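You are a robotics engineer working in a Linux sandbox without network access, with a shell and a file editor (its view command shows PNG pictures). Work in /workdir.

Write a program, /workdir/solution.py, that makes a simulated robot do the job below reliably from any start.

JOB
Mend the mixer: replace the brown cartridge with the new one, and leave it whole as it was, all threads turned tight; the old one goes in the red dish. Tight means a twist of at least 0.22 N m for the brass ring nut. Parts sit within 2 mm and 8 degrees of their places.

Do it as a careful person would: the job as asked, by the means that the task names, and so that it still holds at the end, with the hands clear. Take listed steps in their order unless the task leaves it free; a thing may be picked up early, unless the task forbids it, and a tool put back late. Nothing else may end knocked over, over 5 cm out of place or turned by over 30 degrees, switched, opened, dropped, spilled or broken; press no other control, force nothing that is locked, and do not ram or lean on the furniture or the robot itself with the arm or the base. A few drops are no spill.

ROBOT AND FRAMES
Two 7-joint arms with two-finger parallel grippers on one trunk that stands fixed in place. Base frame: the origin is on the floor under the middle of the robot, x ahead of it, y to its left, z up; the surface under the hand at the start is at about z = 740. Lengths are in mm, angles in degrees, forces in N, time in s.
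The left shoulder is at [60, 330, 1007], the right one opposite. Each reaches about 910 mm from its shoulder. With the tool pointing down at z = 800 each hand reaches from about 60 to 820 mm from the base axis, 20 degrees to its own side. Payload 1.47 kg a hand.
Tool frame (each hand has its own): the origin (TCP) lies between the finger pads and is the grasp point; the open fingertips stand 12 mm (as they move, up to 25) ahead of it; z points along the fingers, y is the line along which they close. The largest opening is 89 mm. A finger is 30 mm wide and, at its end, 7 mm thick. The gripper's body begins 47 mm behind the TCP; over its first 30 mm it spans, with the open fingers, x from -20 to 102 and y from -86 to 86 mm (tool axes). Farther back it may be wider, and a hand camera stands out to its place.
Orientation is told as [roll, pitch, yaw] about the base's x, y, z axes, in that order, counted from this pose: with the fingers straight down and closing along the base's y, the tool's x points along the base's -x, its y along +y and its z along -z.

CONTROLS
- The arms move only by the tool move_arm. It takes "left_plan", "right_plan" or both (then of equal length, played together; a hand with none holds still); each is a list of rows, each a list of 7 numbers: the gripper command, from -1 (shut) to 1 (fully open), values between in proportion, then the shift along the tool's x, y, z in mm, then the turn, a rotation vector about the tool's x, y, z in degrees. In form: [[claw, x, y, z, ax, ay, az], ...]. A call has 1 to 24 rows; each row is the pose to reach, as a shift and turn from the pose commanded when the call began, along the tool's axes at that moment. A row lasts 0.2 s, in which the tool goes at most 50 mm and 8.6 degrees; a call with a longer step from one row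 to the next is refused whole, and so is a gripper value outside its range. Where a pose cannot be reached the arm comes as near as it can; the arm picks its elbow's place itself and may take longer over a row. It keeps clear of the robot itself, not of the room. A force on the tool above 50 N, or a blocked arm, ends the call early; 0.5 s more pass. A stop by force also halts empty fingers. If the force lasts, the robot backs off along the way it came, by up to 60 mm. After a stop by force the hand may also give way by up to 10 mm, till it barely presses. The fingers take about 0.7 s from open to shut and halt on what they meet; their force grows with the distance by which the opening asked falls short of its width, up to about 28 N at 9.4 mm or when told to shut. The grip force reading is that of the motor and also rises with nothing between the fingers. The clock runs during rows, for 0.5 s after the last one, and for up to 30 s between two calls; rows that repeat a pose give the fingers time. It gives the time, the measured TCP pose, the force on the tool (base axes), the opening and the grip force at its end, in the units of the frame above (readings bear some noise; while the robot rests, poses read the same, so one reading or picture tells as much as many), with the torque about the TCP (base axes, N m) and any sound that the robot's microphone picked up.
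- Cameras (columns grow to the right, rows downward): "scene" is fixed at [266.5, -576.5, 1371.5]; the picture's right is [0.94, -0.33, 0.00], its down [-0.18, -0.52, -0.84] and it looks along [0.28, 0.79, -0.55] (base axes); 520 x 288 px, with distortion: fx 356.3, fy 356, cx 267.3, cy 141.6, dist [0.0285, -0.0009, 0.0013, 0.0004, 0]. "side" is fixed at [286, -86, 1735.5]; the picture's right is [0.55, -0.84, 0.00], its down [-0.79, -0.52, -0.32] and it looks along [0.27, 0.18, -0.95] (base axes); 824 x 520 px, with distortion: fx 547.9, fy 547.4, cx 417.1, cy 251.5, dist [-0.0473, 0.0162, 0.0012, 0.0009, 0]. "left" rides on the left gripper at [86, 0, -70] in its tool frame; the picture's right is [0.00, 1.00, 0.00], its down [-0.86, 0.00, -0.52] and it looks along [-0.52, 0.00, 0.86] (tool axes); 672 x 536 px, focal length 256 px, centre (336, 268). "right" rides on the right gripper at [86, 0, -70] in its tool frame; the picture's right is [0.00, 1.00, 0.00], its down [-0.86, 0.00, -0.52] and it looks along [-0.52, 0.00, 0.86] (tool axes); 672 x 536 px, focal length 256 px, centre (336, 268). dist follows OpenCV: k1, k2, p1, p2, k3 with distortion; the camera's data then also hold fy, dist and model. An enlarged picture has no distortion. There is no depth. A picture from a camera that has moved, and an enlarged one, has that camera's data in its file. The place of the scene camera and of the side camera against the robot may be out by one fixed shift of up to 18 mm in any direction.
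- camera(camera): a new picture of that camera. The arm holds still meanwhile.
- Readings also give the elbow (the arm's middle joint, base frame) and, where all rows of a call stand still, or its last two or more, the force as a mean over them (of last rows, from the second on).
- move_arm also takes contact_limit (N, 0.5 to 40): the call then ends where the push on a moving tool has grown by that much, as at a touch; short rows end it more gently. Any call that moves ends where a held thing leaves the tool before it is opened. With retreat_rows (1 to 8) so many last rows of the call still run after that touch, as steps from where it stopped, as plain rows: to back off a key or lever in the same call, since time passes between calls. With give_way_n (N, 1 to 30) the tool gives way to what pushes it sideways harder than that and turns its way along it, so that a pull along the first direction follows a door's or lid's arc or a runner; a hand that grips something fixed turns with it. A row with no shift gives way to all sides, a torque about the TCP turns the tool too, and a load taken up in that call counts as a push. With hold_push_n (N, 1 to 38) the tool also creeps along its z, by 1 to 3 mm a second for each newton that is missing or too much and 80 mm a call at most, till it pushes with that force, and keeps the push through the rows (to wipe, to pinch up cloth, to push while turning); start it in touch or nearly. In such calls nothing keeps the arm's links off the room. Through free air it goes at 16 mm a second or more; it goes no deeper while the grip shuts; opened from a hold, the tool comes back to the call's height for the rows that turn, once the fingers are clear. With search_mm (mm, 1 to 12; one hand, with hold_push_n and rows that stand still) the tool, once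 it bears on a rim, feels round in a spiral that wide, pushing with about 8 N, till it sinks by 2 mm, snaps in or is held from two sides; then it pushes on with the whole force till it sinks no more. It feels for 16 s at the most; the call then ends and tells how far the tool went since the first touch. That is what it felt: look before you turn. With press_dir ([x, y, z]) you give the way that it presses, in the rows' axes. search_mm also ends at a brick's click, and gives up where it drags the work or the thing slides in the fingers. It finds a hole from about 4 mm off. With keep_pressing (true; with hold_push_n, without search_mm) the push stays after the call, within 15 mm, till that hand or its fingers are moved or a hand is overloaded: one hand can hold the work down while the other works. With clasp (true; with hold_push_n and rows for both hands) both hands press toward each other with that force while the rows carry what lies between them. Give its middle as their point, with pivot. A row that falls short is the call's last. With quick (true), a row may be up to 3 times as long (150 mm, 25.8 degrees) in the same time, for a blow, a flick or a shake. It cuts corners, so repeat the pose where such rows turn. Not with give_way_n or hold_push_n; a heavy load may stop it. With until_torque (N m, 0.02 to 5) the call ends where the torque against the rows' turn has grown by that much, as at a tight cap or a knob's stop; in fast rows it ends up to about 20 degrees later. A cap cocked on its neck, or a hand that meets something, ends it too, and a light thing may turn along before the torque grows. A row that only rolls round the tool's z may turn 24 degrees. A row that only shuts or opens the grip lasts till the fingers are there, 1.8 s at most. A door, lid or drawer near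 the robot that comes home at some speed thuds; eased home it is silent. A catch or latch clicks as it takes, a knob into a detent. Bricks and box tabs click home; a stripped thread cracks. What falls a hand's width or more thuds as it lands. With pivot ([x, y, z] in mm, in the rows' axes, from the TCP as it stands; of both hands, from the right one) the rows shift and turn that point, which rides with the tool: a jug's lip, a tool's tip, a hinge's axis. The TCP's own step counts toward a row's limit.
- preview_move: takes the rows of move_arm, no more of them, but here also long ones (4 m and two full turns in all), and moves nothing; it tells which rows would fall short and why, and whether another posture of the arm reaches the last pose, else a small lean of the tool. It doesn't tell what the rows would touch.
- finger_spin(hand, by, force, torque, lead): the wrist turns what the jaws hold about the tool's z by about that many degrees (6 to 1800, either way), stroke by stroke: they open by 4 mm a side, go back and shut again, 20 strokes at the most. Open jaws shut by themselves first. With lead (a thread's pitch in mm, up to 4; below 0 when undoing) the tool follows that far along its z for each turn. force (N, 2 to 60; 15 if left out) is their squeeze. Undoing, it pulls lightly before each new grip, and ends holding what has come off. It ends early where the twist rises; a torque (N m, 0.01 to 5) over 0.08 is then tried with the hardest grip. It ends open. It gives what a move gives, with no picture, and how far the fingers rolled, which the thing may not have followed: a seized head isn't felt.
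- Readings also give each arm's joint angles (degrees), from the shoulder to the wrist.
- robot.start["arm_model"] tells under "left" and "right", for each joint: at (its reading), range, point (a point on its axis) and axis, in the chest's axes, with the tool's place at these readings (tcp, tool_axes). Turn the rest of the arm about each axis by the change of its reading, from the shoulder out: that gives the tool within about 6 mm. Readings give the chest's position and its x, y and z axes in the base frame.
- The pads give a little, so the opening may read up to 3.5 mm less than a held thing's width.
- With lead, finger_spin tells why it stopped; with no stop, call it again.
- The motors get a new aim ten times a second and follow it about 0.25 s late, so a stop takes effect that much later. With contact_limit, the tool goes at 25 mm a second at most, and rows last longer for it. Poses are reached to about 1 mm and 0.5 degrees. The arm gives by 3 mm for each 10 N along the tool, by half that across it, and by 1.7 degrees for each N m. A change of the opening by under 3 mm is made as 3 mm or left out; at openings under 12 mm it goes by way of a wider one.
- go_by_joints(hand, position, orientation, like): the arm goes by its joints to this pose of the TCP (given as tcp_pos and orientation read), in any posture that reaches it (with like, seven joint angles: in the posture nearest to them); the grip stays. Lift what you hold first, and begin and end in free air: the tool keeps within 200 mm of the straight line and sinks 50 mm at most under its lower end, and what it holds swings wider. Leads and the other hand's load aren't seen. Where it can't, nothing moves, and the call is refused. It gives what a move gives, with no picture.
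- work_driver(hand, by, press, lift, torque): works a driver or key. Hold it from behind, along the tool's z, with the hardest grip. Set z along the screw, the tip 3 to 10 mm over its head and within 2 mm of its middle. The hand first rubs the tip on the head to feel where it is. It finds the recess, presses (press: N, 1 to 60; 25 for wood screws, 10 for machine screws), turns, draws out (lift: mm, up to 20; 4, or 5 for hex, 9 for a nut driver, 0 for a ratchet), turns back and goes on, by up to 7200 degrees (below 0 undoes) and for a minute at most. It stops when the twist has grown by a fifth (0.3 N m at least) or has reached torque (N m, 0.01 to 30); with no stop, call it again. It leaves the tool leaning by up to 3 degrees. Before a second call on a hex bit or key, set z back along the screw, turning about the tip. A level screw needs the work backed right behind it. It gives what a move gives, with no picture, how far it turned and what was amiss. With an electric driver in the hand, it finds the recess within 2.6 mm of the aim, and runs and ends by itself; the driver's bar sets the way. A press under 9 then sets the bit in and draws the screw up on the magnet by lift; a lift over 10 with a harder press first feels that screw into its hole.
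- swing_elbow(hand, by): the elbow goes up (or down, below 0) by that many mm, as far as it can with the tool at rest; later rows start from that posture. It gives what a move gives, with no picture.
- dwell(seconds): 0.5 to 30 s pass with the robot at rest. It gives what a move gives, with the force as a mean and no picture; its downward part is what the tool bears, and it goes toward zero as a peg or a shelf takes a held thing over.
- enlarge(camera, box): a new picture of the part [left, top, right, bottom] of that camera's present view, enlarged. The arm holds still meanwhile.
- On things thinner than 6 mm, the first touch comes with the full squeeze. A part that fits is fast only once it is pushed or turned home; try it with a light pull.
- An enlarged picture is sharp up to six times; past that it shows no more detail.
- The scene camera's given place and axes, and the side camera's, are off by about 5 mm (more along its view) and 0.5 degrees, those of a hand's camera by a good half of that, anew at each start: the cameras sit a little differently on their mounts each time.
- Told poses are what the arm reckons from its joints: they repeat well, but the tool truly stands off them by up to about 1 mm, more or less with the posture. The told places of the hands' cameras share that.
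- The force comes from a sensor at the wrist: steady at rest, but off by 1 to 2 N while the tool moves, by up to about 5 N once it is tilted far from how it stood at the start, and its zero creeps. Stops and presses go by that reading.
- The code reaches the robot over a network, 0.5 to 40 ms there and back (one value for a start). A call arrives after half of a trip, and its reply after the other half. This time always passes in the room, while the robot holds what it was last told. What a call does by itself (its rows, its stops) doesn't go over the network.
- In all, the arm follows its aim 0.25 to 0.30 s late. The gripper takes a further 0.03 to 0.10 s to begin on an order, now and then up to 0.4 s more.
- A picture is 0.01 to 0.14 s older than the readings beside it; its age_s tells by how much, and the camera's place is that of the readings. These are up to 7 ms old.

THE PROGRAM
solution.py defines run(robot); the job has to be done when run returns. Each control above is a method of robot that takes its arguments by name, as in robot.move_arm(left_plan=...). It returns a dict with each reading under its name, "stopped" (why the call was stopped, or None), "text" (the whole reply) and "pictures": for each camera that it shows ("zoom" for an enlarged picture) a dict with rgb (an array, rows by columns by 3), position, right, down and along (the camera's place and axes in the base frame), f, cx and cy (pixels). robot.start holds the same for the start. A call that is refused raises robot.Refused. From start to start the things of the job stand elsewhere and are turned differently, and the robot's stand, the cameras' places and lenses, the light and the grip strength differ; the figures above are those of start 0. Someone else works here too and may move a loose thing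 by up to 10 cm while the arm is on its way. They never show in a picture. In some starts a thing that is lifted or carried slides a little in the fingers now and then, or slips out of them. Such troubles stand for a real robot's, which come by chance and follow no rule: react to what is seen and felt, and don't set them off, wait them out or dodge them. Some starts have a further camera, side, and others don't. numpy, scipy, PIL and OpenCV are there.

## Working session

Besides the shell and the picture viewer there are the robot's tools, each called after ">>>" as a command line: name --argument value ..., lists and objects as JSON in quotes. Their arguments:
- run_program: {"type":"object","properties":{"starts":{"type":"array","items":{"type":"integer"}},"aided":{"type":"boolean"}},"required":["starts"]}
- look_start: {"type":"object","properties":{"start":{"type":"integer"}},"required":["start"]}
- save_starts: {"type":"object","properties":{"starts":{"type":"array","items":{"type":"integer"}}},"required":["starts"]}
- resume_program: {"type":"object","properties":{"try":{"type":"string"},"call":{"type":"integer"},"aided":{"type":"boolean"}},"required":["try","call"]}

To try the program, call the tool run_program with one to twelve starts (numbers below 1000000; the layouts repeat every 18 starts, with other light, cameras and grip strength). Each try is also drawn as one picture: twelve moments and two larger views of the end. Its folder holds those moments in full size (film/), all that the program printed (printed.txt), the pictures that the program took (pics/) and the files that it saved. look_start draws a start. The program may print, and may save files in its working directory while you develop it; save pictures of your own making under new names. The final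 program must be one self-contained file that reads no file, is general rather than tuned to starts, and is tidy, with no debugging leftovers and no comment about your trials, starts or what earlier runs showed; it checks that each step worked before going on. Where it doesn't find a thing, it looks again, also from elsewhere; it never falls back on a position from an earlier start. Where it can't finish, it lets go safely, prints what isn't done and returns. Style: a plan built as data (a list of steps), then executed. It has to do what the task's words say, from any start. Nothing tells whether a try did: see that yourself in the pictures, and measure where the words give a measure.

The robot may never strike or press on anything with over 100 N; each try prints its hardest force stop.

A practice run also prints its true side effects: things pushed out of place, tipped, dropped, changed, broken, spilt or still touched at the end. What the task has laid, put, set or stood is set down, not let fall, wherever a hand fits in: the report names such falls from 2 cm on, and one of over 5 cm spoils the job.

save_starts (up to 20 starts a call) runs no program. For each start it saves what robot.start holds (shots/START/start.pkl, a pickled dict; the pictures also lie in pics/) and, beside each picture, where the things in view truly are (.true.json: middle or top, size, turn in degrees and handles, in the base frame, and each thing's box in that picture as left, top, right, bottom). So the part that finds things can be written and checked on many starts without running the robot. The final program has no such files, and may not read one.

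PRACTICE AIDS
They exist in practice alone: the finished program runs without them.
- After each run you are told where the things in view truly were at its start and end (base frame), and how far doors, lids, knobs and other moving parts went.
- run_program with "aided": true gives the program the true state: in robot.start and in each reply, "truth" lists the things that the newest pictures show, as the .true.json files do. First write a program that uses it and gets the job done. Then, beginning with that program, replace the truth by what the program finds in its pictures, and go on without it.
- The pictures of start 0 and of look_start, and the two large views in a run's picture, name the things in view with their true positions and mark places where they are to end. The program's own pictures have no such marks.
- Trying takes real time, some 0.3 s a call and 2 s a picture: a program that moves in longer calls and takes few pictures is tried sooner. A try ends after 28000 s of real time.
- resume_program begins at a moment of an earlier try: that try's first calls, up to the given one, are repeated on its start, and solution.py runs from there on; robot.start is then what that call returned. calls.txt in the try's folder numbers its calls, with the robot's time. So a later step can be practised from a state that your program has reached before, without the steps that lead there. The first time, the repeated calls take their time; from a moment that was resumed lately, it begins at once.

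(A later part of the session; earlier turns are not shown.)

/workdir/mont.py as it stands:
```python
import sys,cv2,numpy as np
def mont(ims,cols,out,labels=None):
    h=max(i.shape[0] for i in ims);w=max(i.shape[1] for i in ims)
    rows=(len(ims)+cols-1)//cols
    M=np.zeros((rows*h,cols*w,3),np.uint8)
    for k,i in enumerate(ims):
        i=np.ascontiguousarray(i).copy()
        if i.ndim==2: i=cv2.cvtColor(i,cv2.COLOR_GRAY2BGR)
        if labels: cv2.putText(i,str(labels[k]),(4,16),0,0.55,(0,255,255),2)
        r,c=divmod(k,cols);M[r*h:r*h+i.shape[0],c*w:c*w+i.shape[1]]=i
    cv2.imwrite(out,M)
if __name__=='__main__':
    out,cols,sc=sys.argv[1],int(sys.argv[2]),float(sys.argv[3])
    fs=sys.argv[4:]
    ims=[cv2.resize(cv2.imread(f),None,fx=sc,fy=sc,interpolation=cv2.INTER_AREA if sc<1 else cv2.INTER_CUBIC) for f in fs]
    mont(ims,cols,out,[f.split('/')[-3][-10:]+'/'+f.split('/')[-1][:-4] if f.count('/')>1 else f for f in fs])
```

View /workdir/v/r0.png

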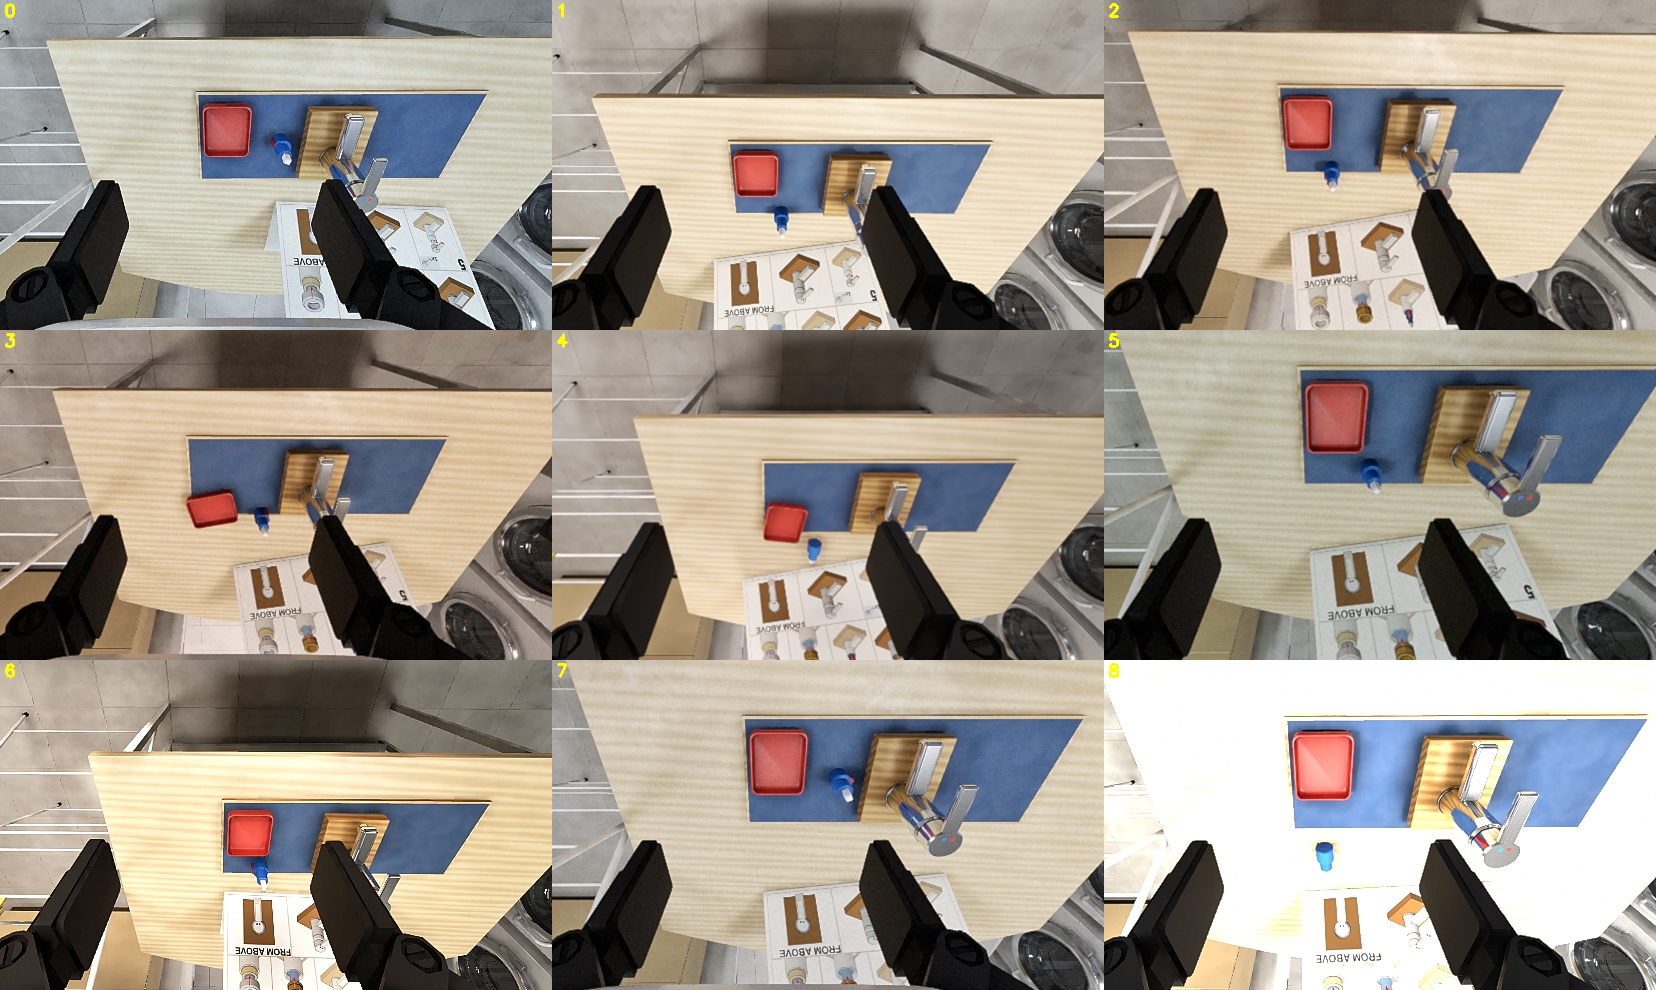

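View /workdir/v/r1.png

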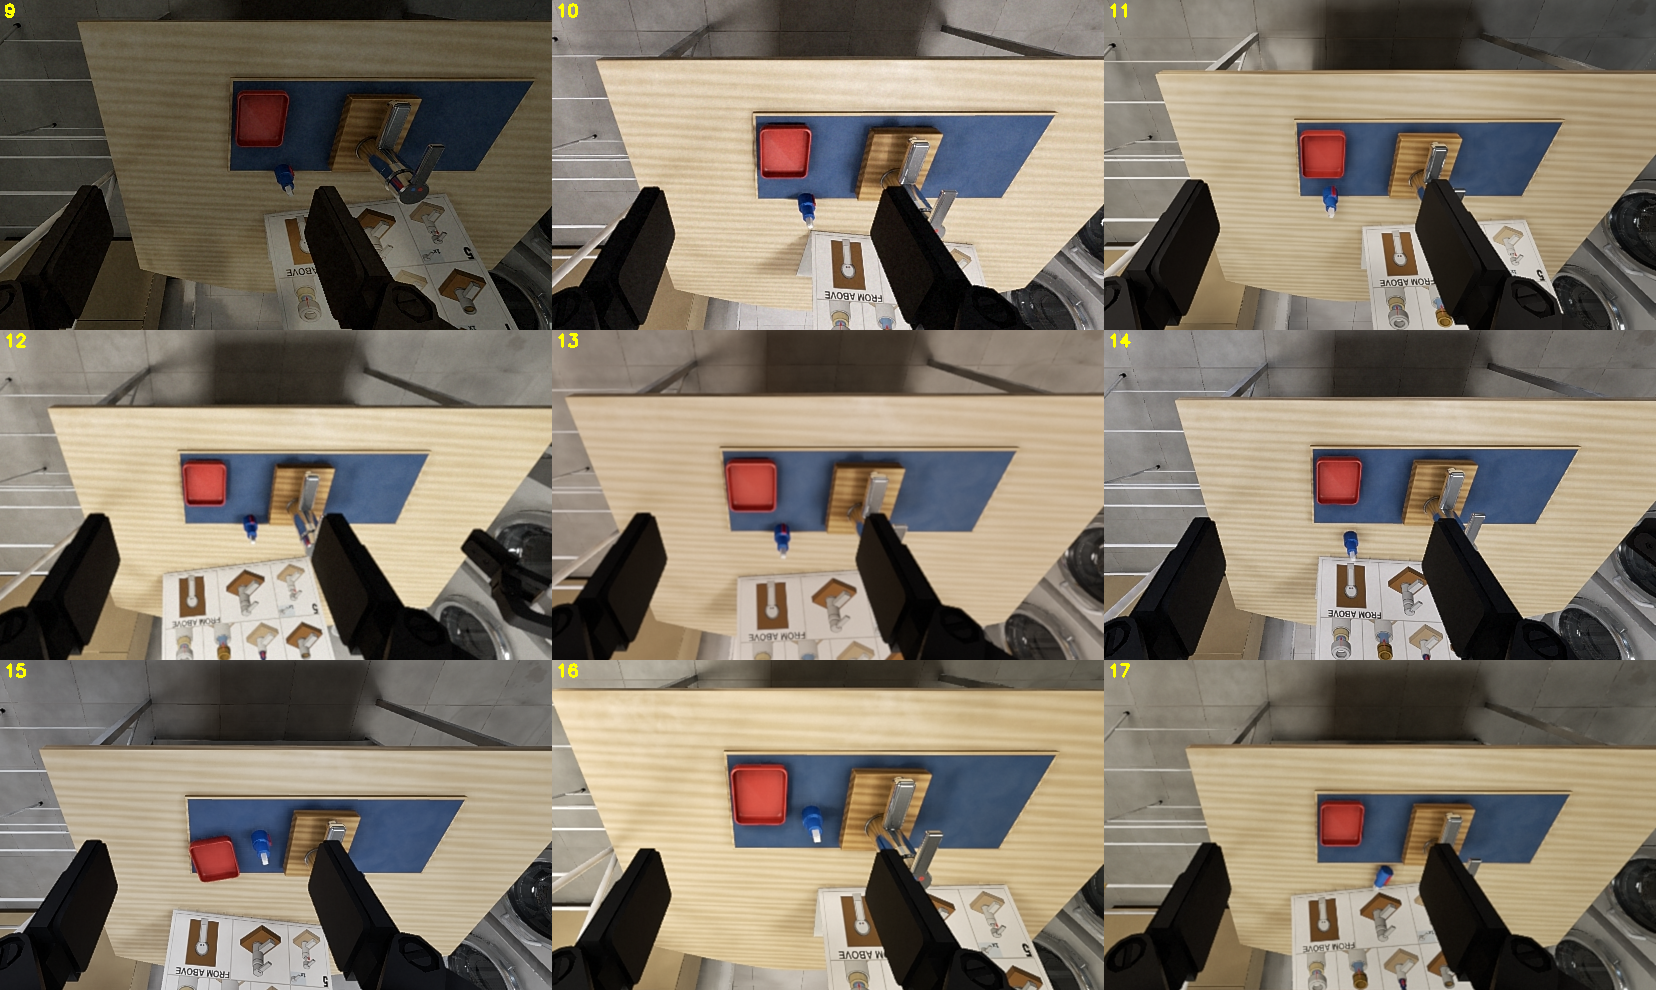

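```bash
cd /workdir; cat > base.py <<'E'
import math
import numpy as np
import cv2
from scipy.spatial.transform import Rotation as Rot

R0 = np.diag([-1.0, 1.0, -1.0])

def ori(yaw=0.0, pitch=0.0, roll=0.0):
    return Rot.from_euler('xyz', [roll, pitch, yaw], degrees=True).as_matrix() @ R0

def project(pic, P):
    d = np.asarray(P, float) - pic['position']
    z = d @ pic['along']
    return np.stack([pic['cx'] + pic['f'] * (d @ pic['right']) / z, pic['cy'] + pic['f'] * (d @ pic['down']) / z], -1)

class Arm:
    def __init__(s, robot, side):
        s.r, s.side = robot, side
        s.last = robot.start
        s.p = np.array(robot.start[side + '_tcp_pos'], float)
        o = robot.start[side + '_orientation']
        s.R = ori(o[2], o[1], o[0])
        s.g = 1.0 if robot.start[side+'_width']>85 else -1.0
    def sync(s, rep=None):
        rep = rep or s.last
        s.last = rep
        s.p = np.array(rep[s.side + '_tcp_pos'], float)
        o = rep[s.side + '_orientation']
        s.R = ori(o[2], o[1], o[0])
    def show(s, tag=''):
        l = s.last; k = s.side + '_'
        print(tag, 't', l['t'], 'p', l[k+'tcp_pos'], 'o', l[k+'orientation'], 'F', l[k+'ft_force'], 'T', l[k+'ft_torque'], 'w', l[k+'width'], 'gf', l[k+'grip_force'], 'j', l[k+'joint angles'], 'stop', l['stopped'])
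        for line in l['text'].split('\n'):
            if not line.startswith(('left_', 'right_', 't:', 'chest')): print('     |', line)
    def rows(s, p, R, step=40, astep=8, g=None, n=None):
        d = s.R.T @ (np.asarray(p, float) - s.p)
        rv = Rot.from_matrix(s.R.T @ R).as_rotvec(degrees=True)
        n = n or max(1, math.ceil(np.linalg.norm(d) / step), math.ceil(np.linalg.norm(rv) / astep))
        return [[s.g if g is None else g, *(d * k / n), *(rv * k / n)] for k in range(1, n + 1)]
    def go(s, p=None, R=None, step=40, astep=8, hold=0, **kw):
        p = s.p if p is None else np.asarray(p, float)
        R = s.R if R is None else R
        while True:
            rows = s.rows(p, R, step, astep)
            done = len(rows) + hold <= 24
            rows = rows + [rows[-1]] * hold if done else rows[:min(24,len(rows)-1)]
            s.last = s.r.move_arm(**{s.side + '_plan': [[float(x) for x in r] for r in rows]}, **kw)
            if s.last['stopped'] or 'hold_push_n' in kw or 'give_way_n' in kw:
                s.sync(); return s.last
            s.p = s.p + s.R @ np.array(rows[-1][1:4]); s.R = s.R @ Rot.from_rotvec(rows[-1][4:], degrees=True).as_matrix()
            if done: return s.last
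    def grip(s, w):
        s.g = float(np.clip(w / 89 * 2 - 1, -1, 1))
        s.last = s.r.move_arm(**{s.side + '_plan': [[s.g, 0, 0, 0, 0, 0, 0]] * 2})
        return s.last
    def zoom(s, P, half=56, cam=None):
        cam = cam or s.side
        pic = s.r.camera(camera=cam)['pictures'][cam]
        u, v = project(pic, P)
        return s.r.enlarge(camera=cam, box=[int(u - half), int(v - half*0.8), int(u + half), int(v + half*0.8)])['pictures']['zoom']
E
cat base.py > solution.py; cat >> solution.py <<'E'

def run(robot):
    L = Arm(robot, 'left'); R = Arm(robot, 'right')
    L.go([380, 330, 1100]); L.show()
    print(list(L.last['pictures']))
    R.go([560, 90, 1060], ori(0, -25)); R.show()
    z = R.zoom([780, 90, 860], 170); print({k: (v if k != 'rgb' else v.shape) for k, v in z.items()})
    R.go([640, 10, 1000], ori(0, -30)); R.show()
    robot.enlarge(camera='right', box=[186, 60, 486, 330])
    R.go([640, 170, 1000], ori(0, -30)); R.show()
    robot.enlarge(camera='right', box=[186, 60, 486, 330])
    R.go([577, 90, 980], ori(0, 0)); R.show()
    z = R.zoom([560, 90, 890], 110)
    R.go([554, -15, 900], ori(0, 0)); R.show()
    z = R.zoom([554, -15, 790], 60)
    z = R.zoom([577, 90, 860], 100)
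    R.go([554, -60, 900], ori(60, 0)); R.show()
    z = R.zoom([554, -15, 790], 60)
    z = R.zoom([577, 90, 860], 100)
    R.go([554, -60, 1000], ori(0, 0)); R.show()
E
```

```text
(no output)
```

>>> run_program --starts '[0]' --aided true

```text
start 0: the program ran to its end; ended at 17 s after 22 calls; force stops 0; side effects: none; picture: runs/002_start0/film.png
truly, at the start (base frame, mm): new cartridge middle [554.0, -15.0, 787.0], turned -21.0 degrees; chrome dome cover middle [577.0, 90.0, 867.0], turned -90.0 degrees; chrome mixer lever middle [546.0, 90.0, 891.0], turned -90.0 degrees; red dish top [525.0, -122.0, 753.0], turned -90.0 degrees; mixer tap body middle [553.0, 90.0, 803.0], turned -90.0 degrees; blue work board middle [555.0, 90.0, 744.0], turned -90.0 degrees; red dish middle [525.0, -122.0, 760.0], turned -90.0 degrees
truly, at the end (base frame, mm): new cartridge middle [554.0, -15.0, 787.0], turned -21.0 degrees; chrome dome cover middle [577.0, 90.0, 867.0], turned -90.0 degrees; chrome mixer lever middle [546.0, 90.0, 891.0], turned -90.0 degrees; red dish top [525.0, -122.0, 753.0], turned -90.0 degrees; red dish middle [525.0, -122.0, 760.0], turned -90.0 degrees; mixer tap body middle [553.0, 90.0, 803.0], turned -90.0 degrees; blue work board middle [555.0, 90.0, 744.0], turned -90.0 degrees; mixer tap leaflet middle [837.0, 205.0, 873.0], turned -93.0 degrees
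 t 1.4 p [380.0, 330.0, 1099.3] o [-0.2, -0.1, 0.0] F [0.2, -0.1, -0.2] T [0.01, 0.04, -0.01] w 88.9 gf 0.0 j [25.8, -32.4, -18.3, 123.0, -9.5, 88.0, -169.5] stop None
     | left joints allow a turn about the tool's z of: [80.0, -360.0]
[]
 t 3.8 p [560.4, 89.9, 1059.4] o [-0.1, -24.7, -0.1] F [0.0, 0.4, -0.4] T [-0.07, 0.0, -0.03] w 88.9 gf 0.1 j [60.6, 22.0, -19.5, 81.5, -11.1, 60.0, -132.3] stop None
     | right joints allow a turn about the tool's z of: [340.0, -40.0]
{'position': array([ 453. ,   90.3, 1086.9]), 'right': array([ 7.e-04,  1.e+00, -8.e-04]), 'down': array([5.608e-01, 3.000e-04, 8.280e-01]), 'along': array([ 0.828 , -0.001 , -0.5608]), 'f': 505.5, 'cx': 336.0, 'cy': 273.9, 'age_s': 0.015, 'rgb': (536, 672, 3)}
 t 6.0 p [639.7, 11.0, 1000.3] o [0.1, -30.0, -0.2] F [-0.4, -0.1, 0.1] T [-0.02, -0.03, 0.0] w 88.9 gf 0.0 j [54.8, 23.3, -24.3, 93.4, -10.8, 40.5, -138.8] stop None
     | right joints allow a turn about the tool's z of: [350.0, -40.0]
 t 7.6 p [639.9, 170.6, 1000.8] o [0.0, -29.9, -0.2] F [0.1, -0.6, 0.2] T [0.04, 0.03, 0.04] w 88.9 gf 0.2 j [54.7, 50.4, -18.2, 48.1, -7.9, 61.7, -131.8] stop None
     | right joints allow a turn about the tool's z of: [320.0, -50.0]
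 t 9.0 p [576.4, 90.8, 980.0] o [0.0, 0.0, 0.0] F [0.5, 0.1, 0.3] T [-0.04, 0.08, 0.0] w 88.9 gf 0.0 j [44.7, 44.7, -11.3, 50.7, 8.0, 85.2, -144.1] stop None
     | right joints allow a turn about the tool's z of: [330.0, -30.0]
 t 10.6 p [553.4, -14.7, 900.3] o [0.0, 0.1, 0.0] F [-0.3, 0.3, -0.1] T [-0.06, -0.05, 0.0] w 88.9 gf 0.0 j [42.6, 26.0, -12.1, 93.9, 6.1, 60.8, -151.3] stop None
     | right joints allow a turn about the tool's z of: [350.0, -30.0]
 t 13.7 p [552.9, -59.1, 899.6] o [-0.1, 0.1, 60.2] F [-0.2, 0.4, 0.4] T [-0.06, -0.04, 0.0] w 88.9 gf 0.1 j [-29.0, 61.5, 86.7, 96.1, -61.9, 84.4, -175.4] stop None
     | right joints allow a turn about the tool's z of: [360.0, 0.0]
 t 16.7 p [553.8, -59.9, 1000.1] o [-0.2, -0.1, 0.1] F [-0.2, 0.4, 0.3] T [-0.06, -0.03, 0.0] w 88.9 gf 0.0 j [-26.8, 47.7, 85.3, 86.5, -47.7, 89.0, -122.6] stop None
     | right joints allow a turn about the tool's z of: [320.0, -60.0]
```

```bash
cd /workdir; ls runs/002_start0 runs/002_start0/*/; cat runs/002_start0/calls.txt | cut -c1-200
```

```text
runs/002_start0:
calls.txt
film
film.png
pics
printed.txt
solution.py

runs/002_start0/film/:
00_0s.png
01_0s.png
02_6s.png
03_6s.png
04_6s.png
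05_6s.png
06_14s.png
07_14s.png
08_14s.png
09_14s.png
10_17s.png
11_17s.png

runs/002_start0/pics/:
000_left.json
000_left.png
000_right.json
000_right.png
000_scene.json
000_scene.png
000_side.json
000_side.png
003_right.json
003_right.png
004_zoom.json
004_zoom.png
007_zoom.json
007_zoom.png
009_zoom.json
009_zoom.png
011_right.json
011_right.png
012_zoom.json
012_zoom.png
014_right.json
014_right.png
015_zoom.json
015_zoom.png
016_right.json
016_right.png
017_zoom.json
017_zoom.png
020_right.json
020_right.png
021_zoom.json
021_zoom.png
022_right.json
022_right.png
023_zoom.json
023_zoom.png
1 1.4 s move_arm
2 3.8 s move_arm
3 3.8 s camera
4 3.8 s enlarge
5 6.0 s move_arm
6 6.0 s enlarge
7 7.6 s move_arm
8 7.6 s enlarge
9 9.0 s move_arm
10 9.0 s camera
11 9.1 s enlarge
12 10.6 s move_arm
13 10.6 s camera
14 10.6 s enlarge
15 10.6 s camera
16 10.7 s enlarge
17 13.7 s move_arm
18 13.7 s camera
19 13.7 s enlarge
20 13.7 s camera
21 13.7 s enlarge
22 16.7 s move_arm
```

```bash
cd /workdir; P=runs/002_start0/pics; python3 mont.py v/a.png 2 1 $P/004_zoom.png $P/007_zoom.png $P/009_zoom.png $P/012_zoom.png; python3 mont.py v/b.png 2 1 $P/015_zoom.png $P/017_zoom.png $P/021_zoom.png $P/023_zoom.png
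```

```text
(no output)
```

View /workdir/v/a.png

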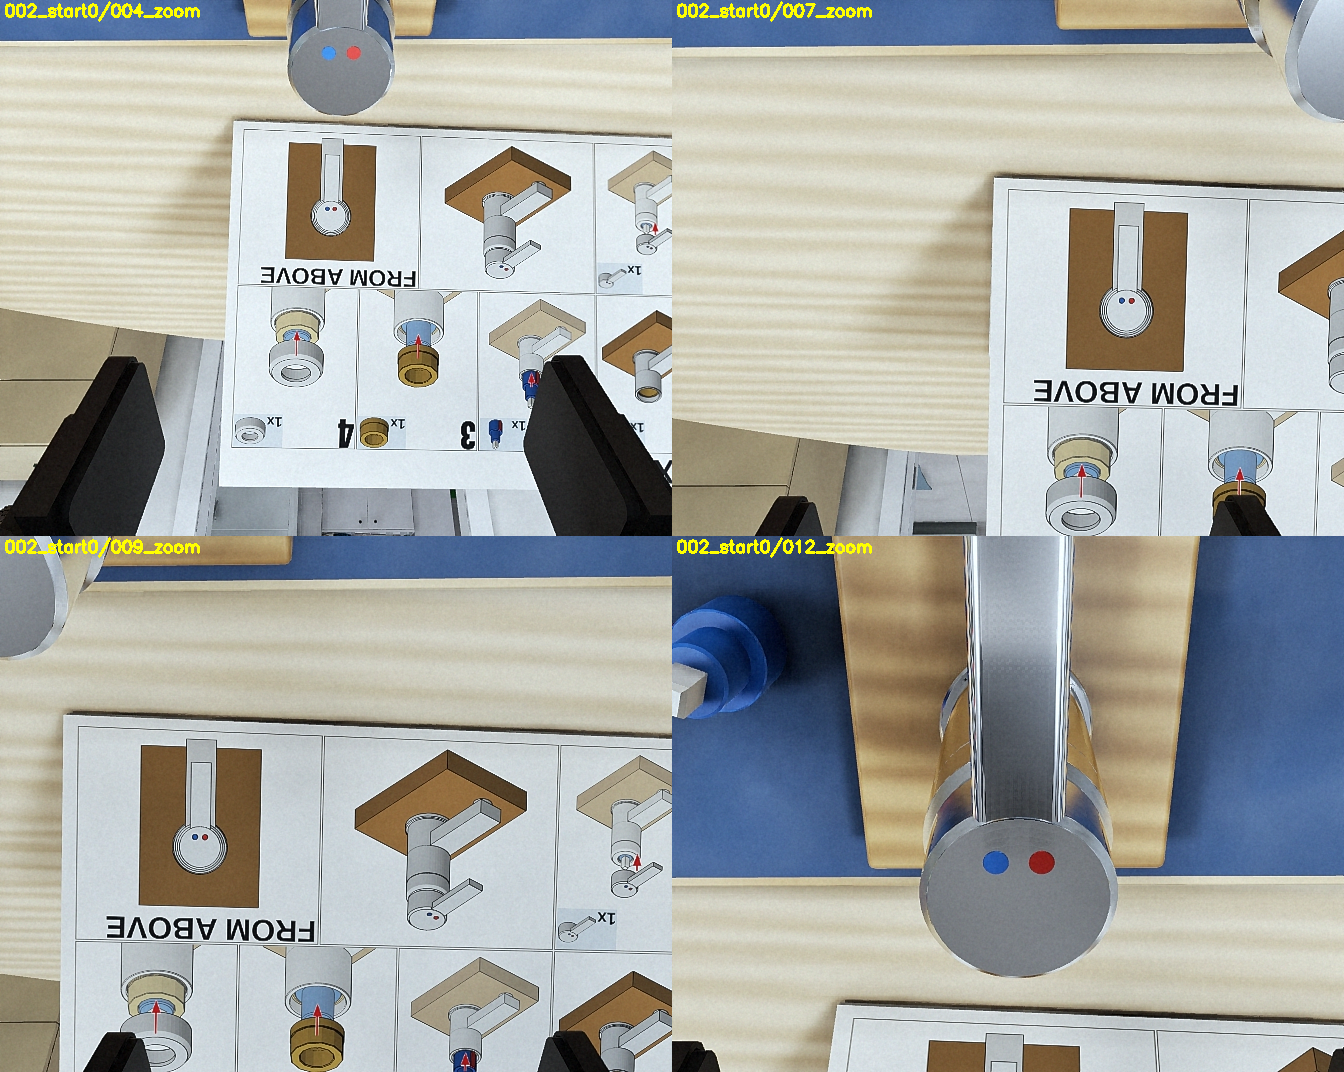

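View /workdir/v/b.png

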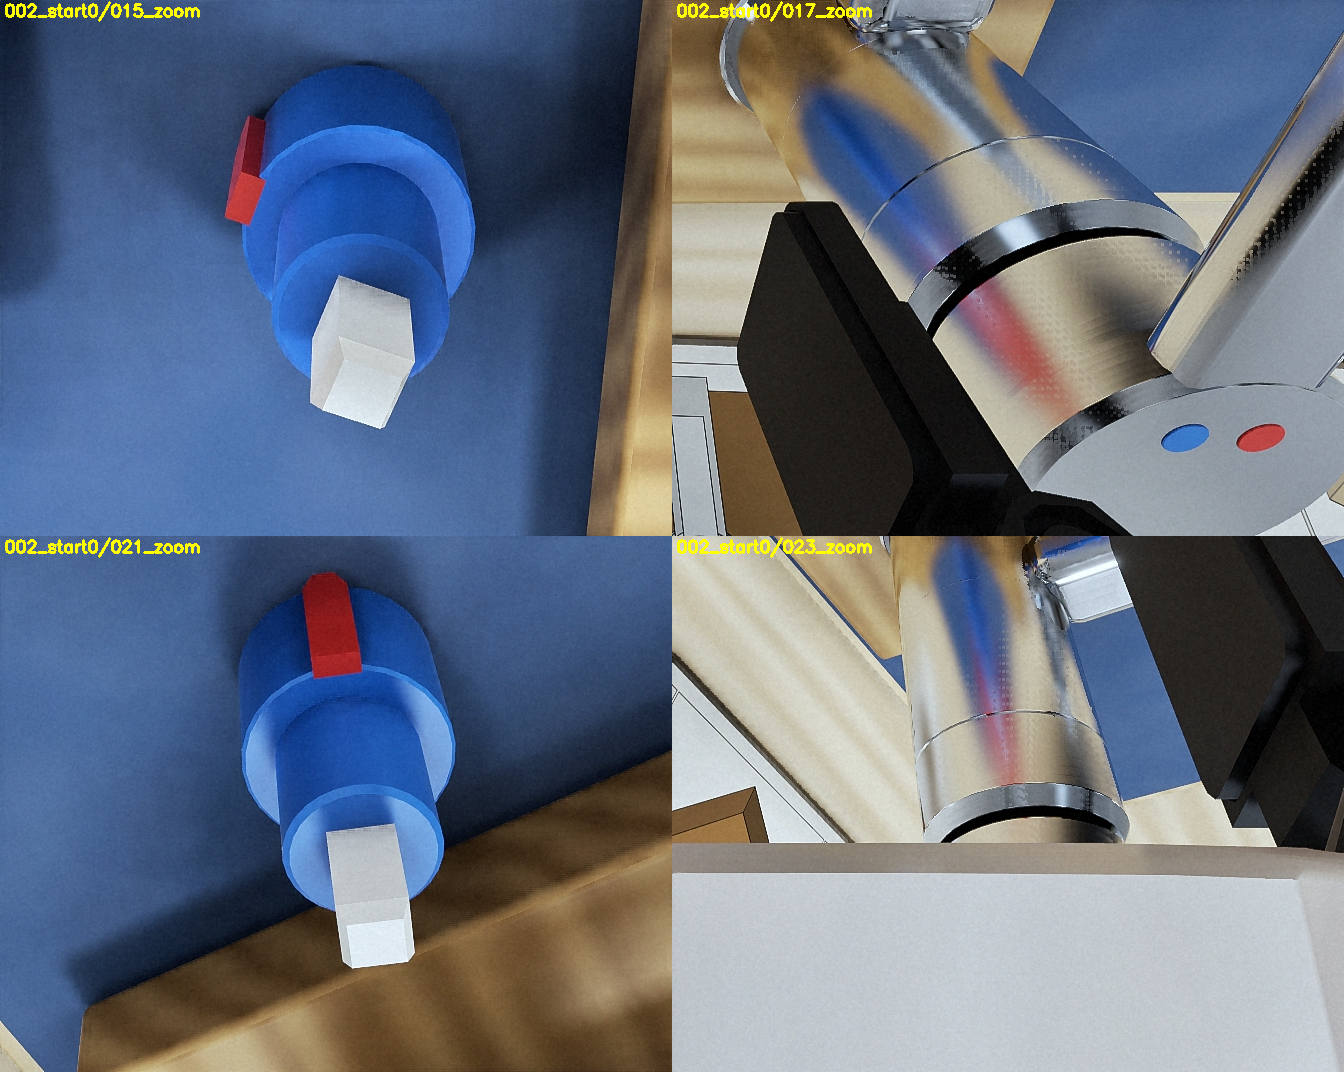

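```bash
cd /workdir; cat base.py > solution.py; cat >> solution.py <<'E'

def run(robot):
    L = Arm(robot, 'left'); R = Arm(robot, 'right')
    R.go([350, -300, 1100])
    L.go([620, 200, 1050], ori(0, -35)); L.show()
    robot.camera(camera='left')
    L.go([600, 205, 1010], ori(0, -60)); L.show()
    robot.camera(camera='left')
    for u in (190, 290, 390):
        robot.enlarge(camera='left', box=[u-10, 170, u+120, 274])
    L.go([500, 260, 900], ori(0, 0)); L.show()
    for w in (89, 70, 56, 47, 40, 35, 24, 10, 0):
        L.grip(w)
        L.go([500, 260, 781])
        L.go([500, 260, 750], step=1.5, contact_limit=3); L.show('w%d' % w)
        L.last = robot.dwell(seconds=0.5); L.show()
        L.go([500, 260, 790])
        robot.camera(camera='left')
    L.go([500, 260, 1000]); L.grip(89)
E
```

```text
(no output)
```

>>> run_program --starts '[0]' --aided true

```text
start 0: the program ran to its end; ended at 66 s after 65 calls; force stops 0; side effects: none; picture: runs/003_start0/film.png
truly, at the start (base frame, mm): new cartridge middle [554.0, -15.0, 787.0], turned -21.0 degrees; chrome dome cover middle [577.0, 90.0, 867.0], turned -90.0 degrees; chrome mixer lever middle [546.0, 90.0, 891.0], turned -90.0 degrees; red dish top [525.0, -122.0, 753.0], turned -90.0 degrees; mixer tap body middle [553.0, 90.0, 803.0], turned -90.0 degrees; blue work board middle [555.0, 90.0, 744.0], turned -90.0 degrees; red dish middle [525.0, -122.0, 760.0], turned -90.0 degrees
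truly, at the end (base frame, mm): new cartridge middle [554.0, -15.0, 787.0], turned -21.0 degrees; chrome dome cover middle [577.0, 90.0, 867.0], turned -90.0 degrees; chrome mixer lever middle [546.0, 90.0, 891.0], turned -90.0 degrees; red dish top [525.0, -122.0, 753.0], turned -90.0 degrees; mixer tap body middle [553.0, 90.0, 803.0], turned -90.0 degrees; blue work board middle [555.0, 90.0, 744.0], turned -90.0 degrees; mixer tap leaflet middle [837.0, 205.0, 873.0], turned -93.0 degrees; red dish middle [525.0, -122.0, 760.0], turned -90.0 degrees; yellow duster middle [570.0, -657.0, 979.0], its own corners [[563.0, -557.0, 892.0], [556.0, -751.0, 898.0], [587.0, -746.0, 898.0], [572.0, -557.0, 905.0]], 8% lying open
     | stopped in row 7 (left hand): the force on the tool changed by as much as was asked; the commanded pose now lies on the row's line, as far along as the tool got
 t 45.1 p [500.3, 260.2, 773.8] o [-0.3, -0.1, -0.1] F [-0.1, -0.2, 0.2] T [0.03, -0.02, 0.0] w 34.6 gf 0.1 j [17.8, 15.5, -8.6, 134.0, 5.0, 30.6, -174.9] stop None
w24 t 49.7 p [499.7, 259.1, 774.4] o [-0.2, 0.0, -0.2] F [-0.3, -0.3, 0.4] T [0.07, 0.02, 0.01] w 24.1 gf 0.0 j [17.6, 15.4, -8.2, 134.0, 4.7, 30.7, -174.5] stop stopped in row 7 (left hand): the force on the tool changed by as much as was asked; the commanded pose now lies on the row's line, as far along as the tool got
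     | left joints allow a turn about the tool's z of: [0.0, -360.0]
     | stopped in row 7 (left hand): the force on the tool changed by as much as was asked; the commanded pose now lies on the row's line, as far along as the tool got
 t 50.7 p [499.8, 259.1, 774.5] o [-0.2, -0.1, -0.1] F [-0.3, -0.3, 0.0] T [0.05, 0.0, 0.0] w 24.1 gf 0.0 j [17.6, 15.4, -8.2, 134.1, 4.7, 30.7, -174.5] stop None
w10 t 55.4 p [499.9, 259.9, 774.4] o [-0.2, -0.1, -0.2] F [0.1, -0.4, 0.3] T [0.08, 0.03, -0.01] w 10.1 gf 0.1 j [17.1, 15.4, -7.9, 134.1, 4.5, 30.7, -174.5] stop stopped in row 7 (left hand): the force on the tool changed by as much as was asked; the commanded pose now lies on the row's line, as far along as the tool got
     | left joints allow a turn about the tool's z of: [0.0, -360.0]
     | stopped in row 7 (left hand): the force on the tool changed by as much as was asked; the commanded pose now lies on the row's line, as far along as the tool got
 t 56.4 p [499.8, 259.9, 774.4] o [-0.2, -0.1, -0.1] F [0.1, -0.4, 0.3] T [0.07, 0.02, 0.0] w 10.1 gf 0.0 j [17.1, 15.3, -7.9, 134.1, 4.5, 30.6, -174.5] stop None
w0 t 61.1 p [499.8, 259.9, 773.6] o [-0.2, -0.1, -0.2] F [0.1, -0.1, 0.4] T [0.01, 0.0, 0.0] w 0.0 gf 22.2 j [16.7, 15.4, -7.5, 134.1, 4.3, 30.5, -174.4] stop stopped in row 7 (left hand): the force on the tool changed by as much as was asked; the commanded pose now lies on the row's line, as far along as the tool got
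     | left joints allow a turn about the tool's z of: [0.0, -360.0]
     | stopped in row 7 (left hand): the force on the tool changed by as much as was asked; the commanded pose now lies on the row's line, as far along as the tool got
 t 62.1 p [499.7, 259.9, 773.6] o [-0.2, -0.1, -0.2] F [0.3, -0.5, 0.2] T [0.06, 0.03, 0.0] w 0.0 gf 22.8 j [16.7, 15.4, -7.5, 134.2, 4.3, 30.4, -174.4] stop None
```

```bash
cd /workdir; grep '^w' runs/003_start0/printed.txt | cut -c1-130; P=runs/003_start0/pics; ls $P | grep png | tr '\n' ' '; python3 - <<'E'
import cv2,glob
from mont import mont
fs=sorted(glob.glob('runs/003_start0/pics/*zoom.png'))
ims=[cv2.imread(f)[::-1,::-1] for f in fs[::-1]]+[cv2.imread(sorted(glob.glob('runs/003_start0/pics/*left.png'))[2])[::-1,::-1]]
mont(ims,2,'v/a.png')
E
```

```text
w89 t 13.8 p [500.1, 259.6, 761.6] o [-0.2, 0.0, -0.1] F [-0.3, -0.2, 0.6] T [0.03, 0.01, 0.02] w 88.9 gf 0.0 j [20.1, 17.5, -10.6
w70 t 20.4 p [499.7, 260.2, 767.9] o [-0.2, 0.0, -0.2] F [-0.1, -0.3, 0.8] T [0.07, 0.0, 0.0] w 70.0 gf 0.1 j [19.6, 16.4, -10.2, 
w56 t 26.7 p [500.4, 260.2, 771.2] o [-0.2, -0.1, -0.2] F [-0.1, -0.1, 0.8] T [0.04, 0.01, 0.0] w 56.0 gf 0.1 j [19.1, 16.0, -9.8,
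w47 t 32.5 p [500.1, 259.3, 772.5] o [-0.2, -0.1, -0.2] F [0.2, -0.4, 0.9] T [0.05, 0.02, 0.0] w 46.9 gf 0.1 j [18.7, 15.8, -9.3, 
w40 t 38.3 p [499.9, 260.3, 773.4] o [-0.3, -0.1, -0.2] F [0.2, -0.3, 0.4] T [0.04, 0.03, 0.0] w 39.9 gf 0.1 j [18.2, 15.6, -9.0, 
w35 t 44.1 p [500.4, 260.2, 773.8] o [-0.3, -0.1, -0.1] F [-0.1, -0.2, 0.4] T [0.04, -0.03, 0.0] w 34.6 gf 0.1 j [17.8, 15.5, -8.6
w24 t 49.7 p [499.7, 259.1, 774.4] o [-0.2, 0.0, -0.2] F [-0.3, -0.3, 0.4] T [0.07, 0.02, 0.01] w 24.1 gf 0.0 j [17.6, 15.4, -8.2,
w10 t 55.4 p [499.9, 259.9, 774.4] o [-0.2, -0.1, -0.2] F [0.1, -0.4, 0.3] T [0.08, 0.03, -0.01] w 10.1 gf 0.1 j [17.1, 15.4, -7.9
w0 t 61.1 p [499.8, 259.9, 773.6] o [-0.2, -0.1, -0.2] F [0.1, -0.1, 0.4] T [0.01, 0.0, 0.0] w 0.0 gf 22.2 j [16.7, 15.4, -7.5, 13
000_left.png 000_right.png 000_scene.png 000_side.png 003_left.png 006_left.png 007_zoom.png 008_zoom.png 009_zoom.png 017_left.png 024_left.png 031_left.png 038_left.png 045_left.png 052_left.png 059_left.png 066_left.png 073_left.png 
```

View /workdir/v/a.png

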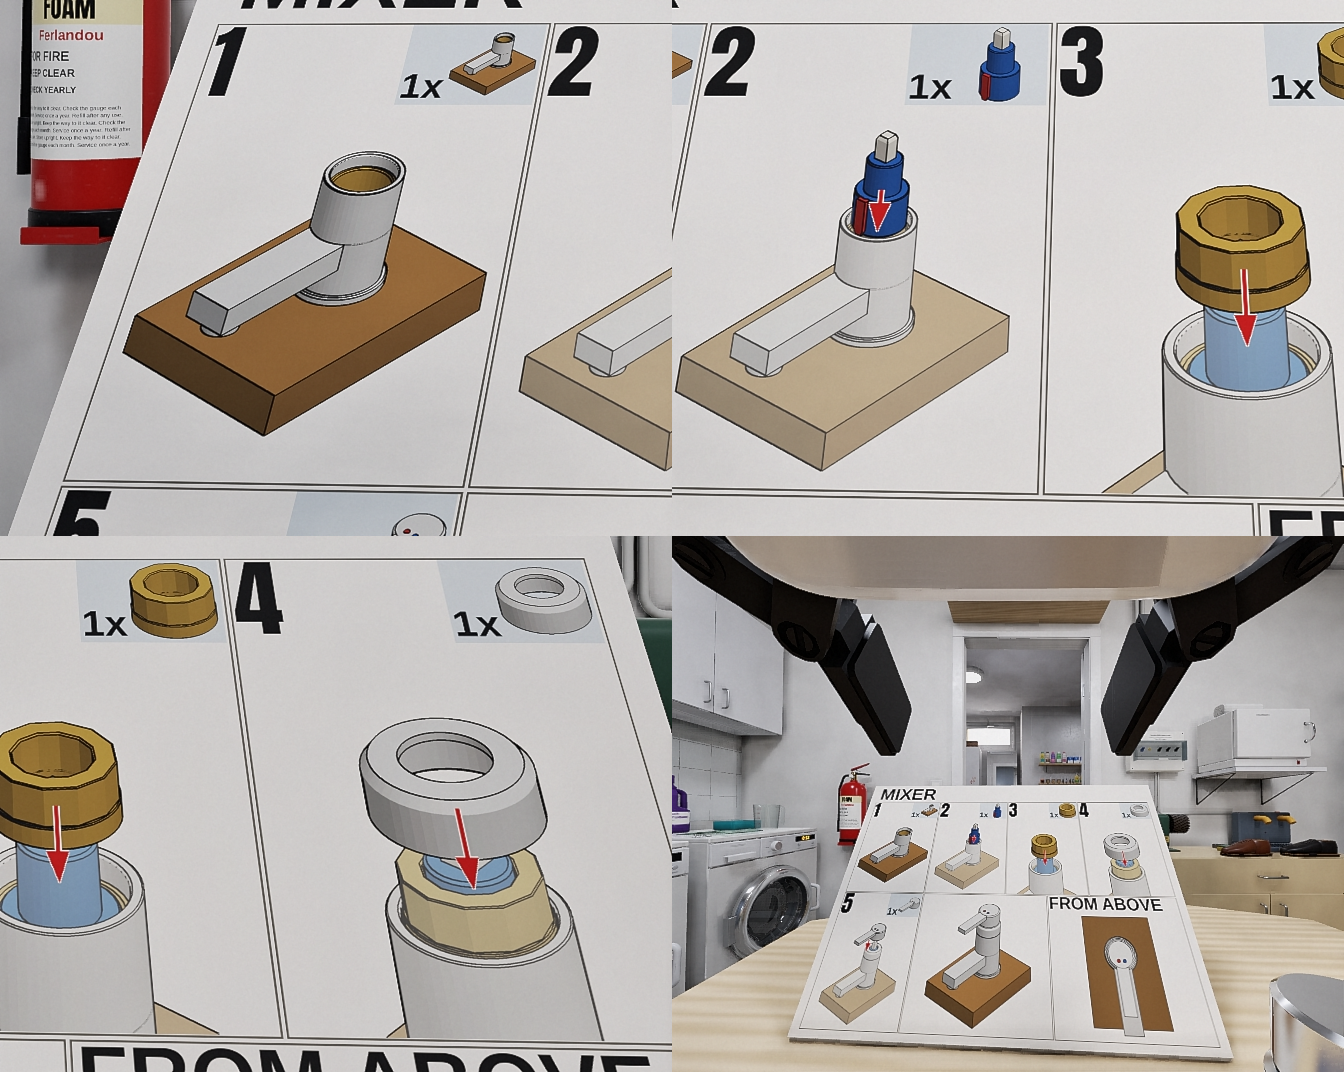

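```bash
cd /workdir; cat base.py > solution.py; cat >> solution.py <<'E'

def tr(rep):
    for t in rep.get('truth', []):
        if 'centre' in t and any(k in t['name'] for k in ('cartridge','dome','lever','nut','body')): print('     T', t['name'], t['centre'], t['size'], t['yaw'], t['tilt'], t['foot_top_z'])

def run(robot):
    L = Arm(robot, 'left'); R = Arm(robot, 'right')
    R.go([350, -300, 1100])
    X, Y = 577, 90
    L.go([X, Y, 960]); L.grip(65)
    L.go([X, Y, 906], step=20); L.show()
    L.grip(0); L.show('grip')
    robot.camera(camera='left')
    for z in (908, 910, 912, 914, 916, 918, 921, 925, 930, 940):
        L.go([X, Y, z]); L.show('z%d' % z)
    tr(robot.camera(camera='left'))
    L.go([X, Y, 960])
    L.go([X+30, Y+190, 960])
    L.go([X+30, Y+190, 790])
    L.go([X+30, Y+190, 770], step=2, contact_limit=3); L.show('put')
    tr(robot.camera(camera='left'))
    L.grip(65)
    L.go([X+30, Y+190, 850])
    L.zoom([X+30, Y+190, 770], 90)
    tr(robot.camera(camera='left'))
    L.go([X+30, Y+190, 960])
    L.go([X, Y, 940])
    L.zoom([X, Y, 877], 70)
    L.go([X, Y, 887], step=20); L.show()
    L.grip(0); L.show('grip')
    for z in (888, 889, 890, 892, 894, 897):
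        L.go([X, Y, z]); L.show('z%d' % z)
    tr(robot.camera(camera='left'))
E
```

```text
(no output)
```

>>> run_program --starts '[0]' --aided true

```text
start 0: the program ran to its end; ended at 38 s after 40 calls; force stops 0; side effects: mixer dome is still touched; picture: runs/004_start0/film.png
truly, at the start (base frame, mm): new cartridge middle [554.0, -15.0, 787.0], turned -21.0 degrees; chrome dome cover middle [577.0, 90.0, 867.0], turned -90.0 degrees; chrome mixer lever middle [546.0, 90.0, 891.0], turned -90.0 degrees; red dish top [525.0, -122.0, 753.0], turned -90.0 degrees; mixer tap body middle [553.0, 90.0, 803.0], turned -90.0 degrees; blue work board middle [555.0, 90.0, 744.0], turned -90.0 degrees; red dish middle [525.0, -122.0, 760.0], turned -90.0 degrees
truly, at the end (base frame, mm): new cartridge middle [554.0, -15.0, 787.0], turned -21.0 degrees; brass ring nut middle [577.0, 90.0, 860.0], turned -90.0 degrees; chrome dome cover middle [577.0, 90.0, 877.0], turned -90.0 degrees; chrome mixer lever middle [576.0, 279.0, 762.0], turned -90.0 degrees; brown cartridge middle [576.0, 90.0, 857.0], turned -90.0 degrees; red dish top [525.0, -122.0, 753.0], turned -90.0 degrees; mixer tap body middle [553.0, 90.0, 803.0], turned -90.0 degrees; blue work board middle [555.0, 90.0, 744.0], turned -90.0 degrees; red dish middle [525.0, -122.0, 760.0], turned -90.0 degrees; mixer tap leaflet middle [837.0, 205.0, 873.0], turned -93.0 degrees; yellow duster middle [570.0, -657.0, 979.0], its own corners [[563.0, -557.0, 892.0], [556.0, -751.0, 898.0], [587.0, -746.0, 898.0], [572.0, -557.0, 905.0]], 8% lying open
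[553.0, 90.0, 803.0] [120.0, 168.0, 108.0] -90.0 0 [749.0, 857.0]
 t 31.4 p [576.9, 90.9, 886.7] o [0.0, 0.0, 0.0] F [-0.1, 0.1, 0.1] T [-0.02, -0.02, 0.0] w 65.1 gf 0.1 j [11.9, 24.0, 14.9, 99.6, -7.1, 57.3, -150.5] stop None
     | left joints allow a turn about the tool's z of: [30.0, -360.0]
grip t 32.8 p [576.7, 90.0, 887.3] o [-0.1, 0.0, 0.0] F [-0.5, -2.6, 0.1] T [0.01, -0.01, 0.02] w 47.2 gf 27.6 j [11.9, 24.0, 15.0, 99.6, -7.1, 57.3, -150.5] stop None
     | left joints allow a turn about the tool's z of: [30.0, -360.0]
z888 t 33.7 p [577.0, 90.8, 888.3] o [-0.2, 0.0, -0.1] F [-1.7, -1.7, 3.9] T [0.03, -0.01, -0.01] w 47.2 gf 28.0 j [11.9, 23.9, 15.0, 99.6, -7.0, 57.4, -150.6] stop None
     | left joints allow a turn about the tool's z of: [30.0, -360.0]
     | heard: pop
z889 t 34.5 p [577.0, 90.8, 888.5] o [-0.2, 0.0, 0.0] F [-0.8, -2.1, 0.4] T [0.0, -0.01, 0.0] w 47.2 gf 27.8 j [11.8, 23.9, 15.0, 99.6, -7.0, 57.4, -150.7] stop None
     | left joints allow a turn about the tool's z of: [30.0, -360.0]
z890 t 35.2 p [576.9, 90.7, 889.9] o [-0.1, 0.0, 0.0] F [-0.1, -1.5, -0.5] T [0.04, 0.02, -0.01] w 47.2 gf 28.5 j [11.8, 23.8, 15.0, 99.5, -7.0, 57.6, -150.6] stop None
     | left joints allow a turn about the tool's z of: [30.0, -360.0]
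z892 t 36.0 p [577.1, 91.1, 892.1] o [-0.1, 0.0, 0.0] F [0.0, -0.2, -0.4] T [0.04, 0.01, 0.0] w 47.2 gf 27.8 j [11.8, 23.6, 15.0, 99.3, -7.0, 57.9, -150.6] stop None
     | left joints allow a turn about the tool's z of: [30.0, -360.0]
z894 t 36.8 p [576.9, 91.0, 894.2] o [-0.1, 0.0, 0.0] F [0.1, -0.1, -0.4] T [0.02, 0.01, 0.0] w 47.2 gf 27.7 j [11.8, 23.5, 15.1, 99.2, -6.9, 58.2, -150.7] stop None
     | left joints allow a turn about the tool's z of: [30.0, -360.0]
z897 t 37.5 p [576.9, 90.9, 897.3] o [-0.1, 0.0, 0.0] F [0.0, -0.2, -0.4] T [0.04, 0.0, -0.01] w 47.2 gf 27.4 j [11.8, 23.3, 15.2, 99.0, -6.9, 58.6, -150.7] stop None
     | left joints allow a turn about the tool's z of: [30.0, -360.0]
     T new cartridge [554.0, -15.0, 787.0] [35.0, 37.0, 76.0] -21.0 0 [749.0, 825.0]
     T brass ring nut [577.0, 90.0, 860.0] [39.0, 39.0, 23.0] -90.0 0 [849.0, 872.0]
     T chrome dome cover [577.0, 90.0, 877.0] [47.0, 47.0, 20.0] -90.0 0 [867.0, 887.0]
     T chrome mixer lever [576.0, 279.0, 762.0] [45.0, 108.0, 26.0] -90.0 0 [749.0, 775.0]
     T brown cartridge [576.0, 90.0, 857.0] [35.0, 37.0, 76.0] -90.0 0 [819.0, 895.0]
     T mixer tap body [553.0, 90.0, 803.0] [120.0, 168.0, 108.0] -90.0 0 [749.0, 857.0]
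```

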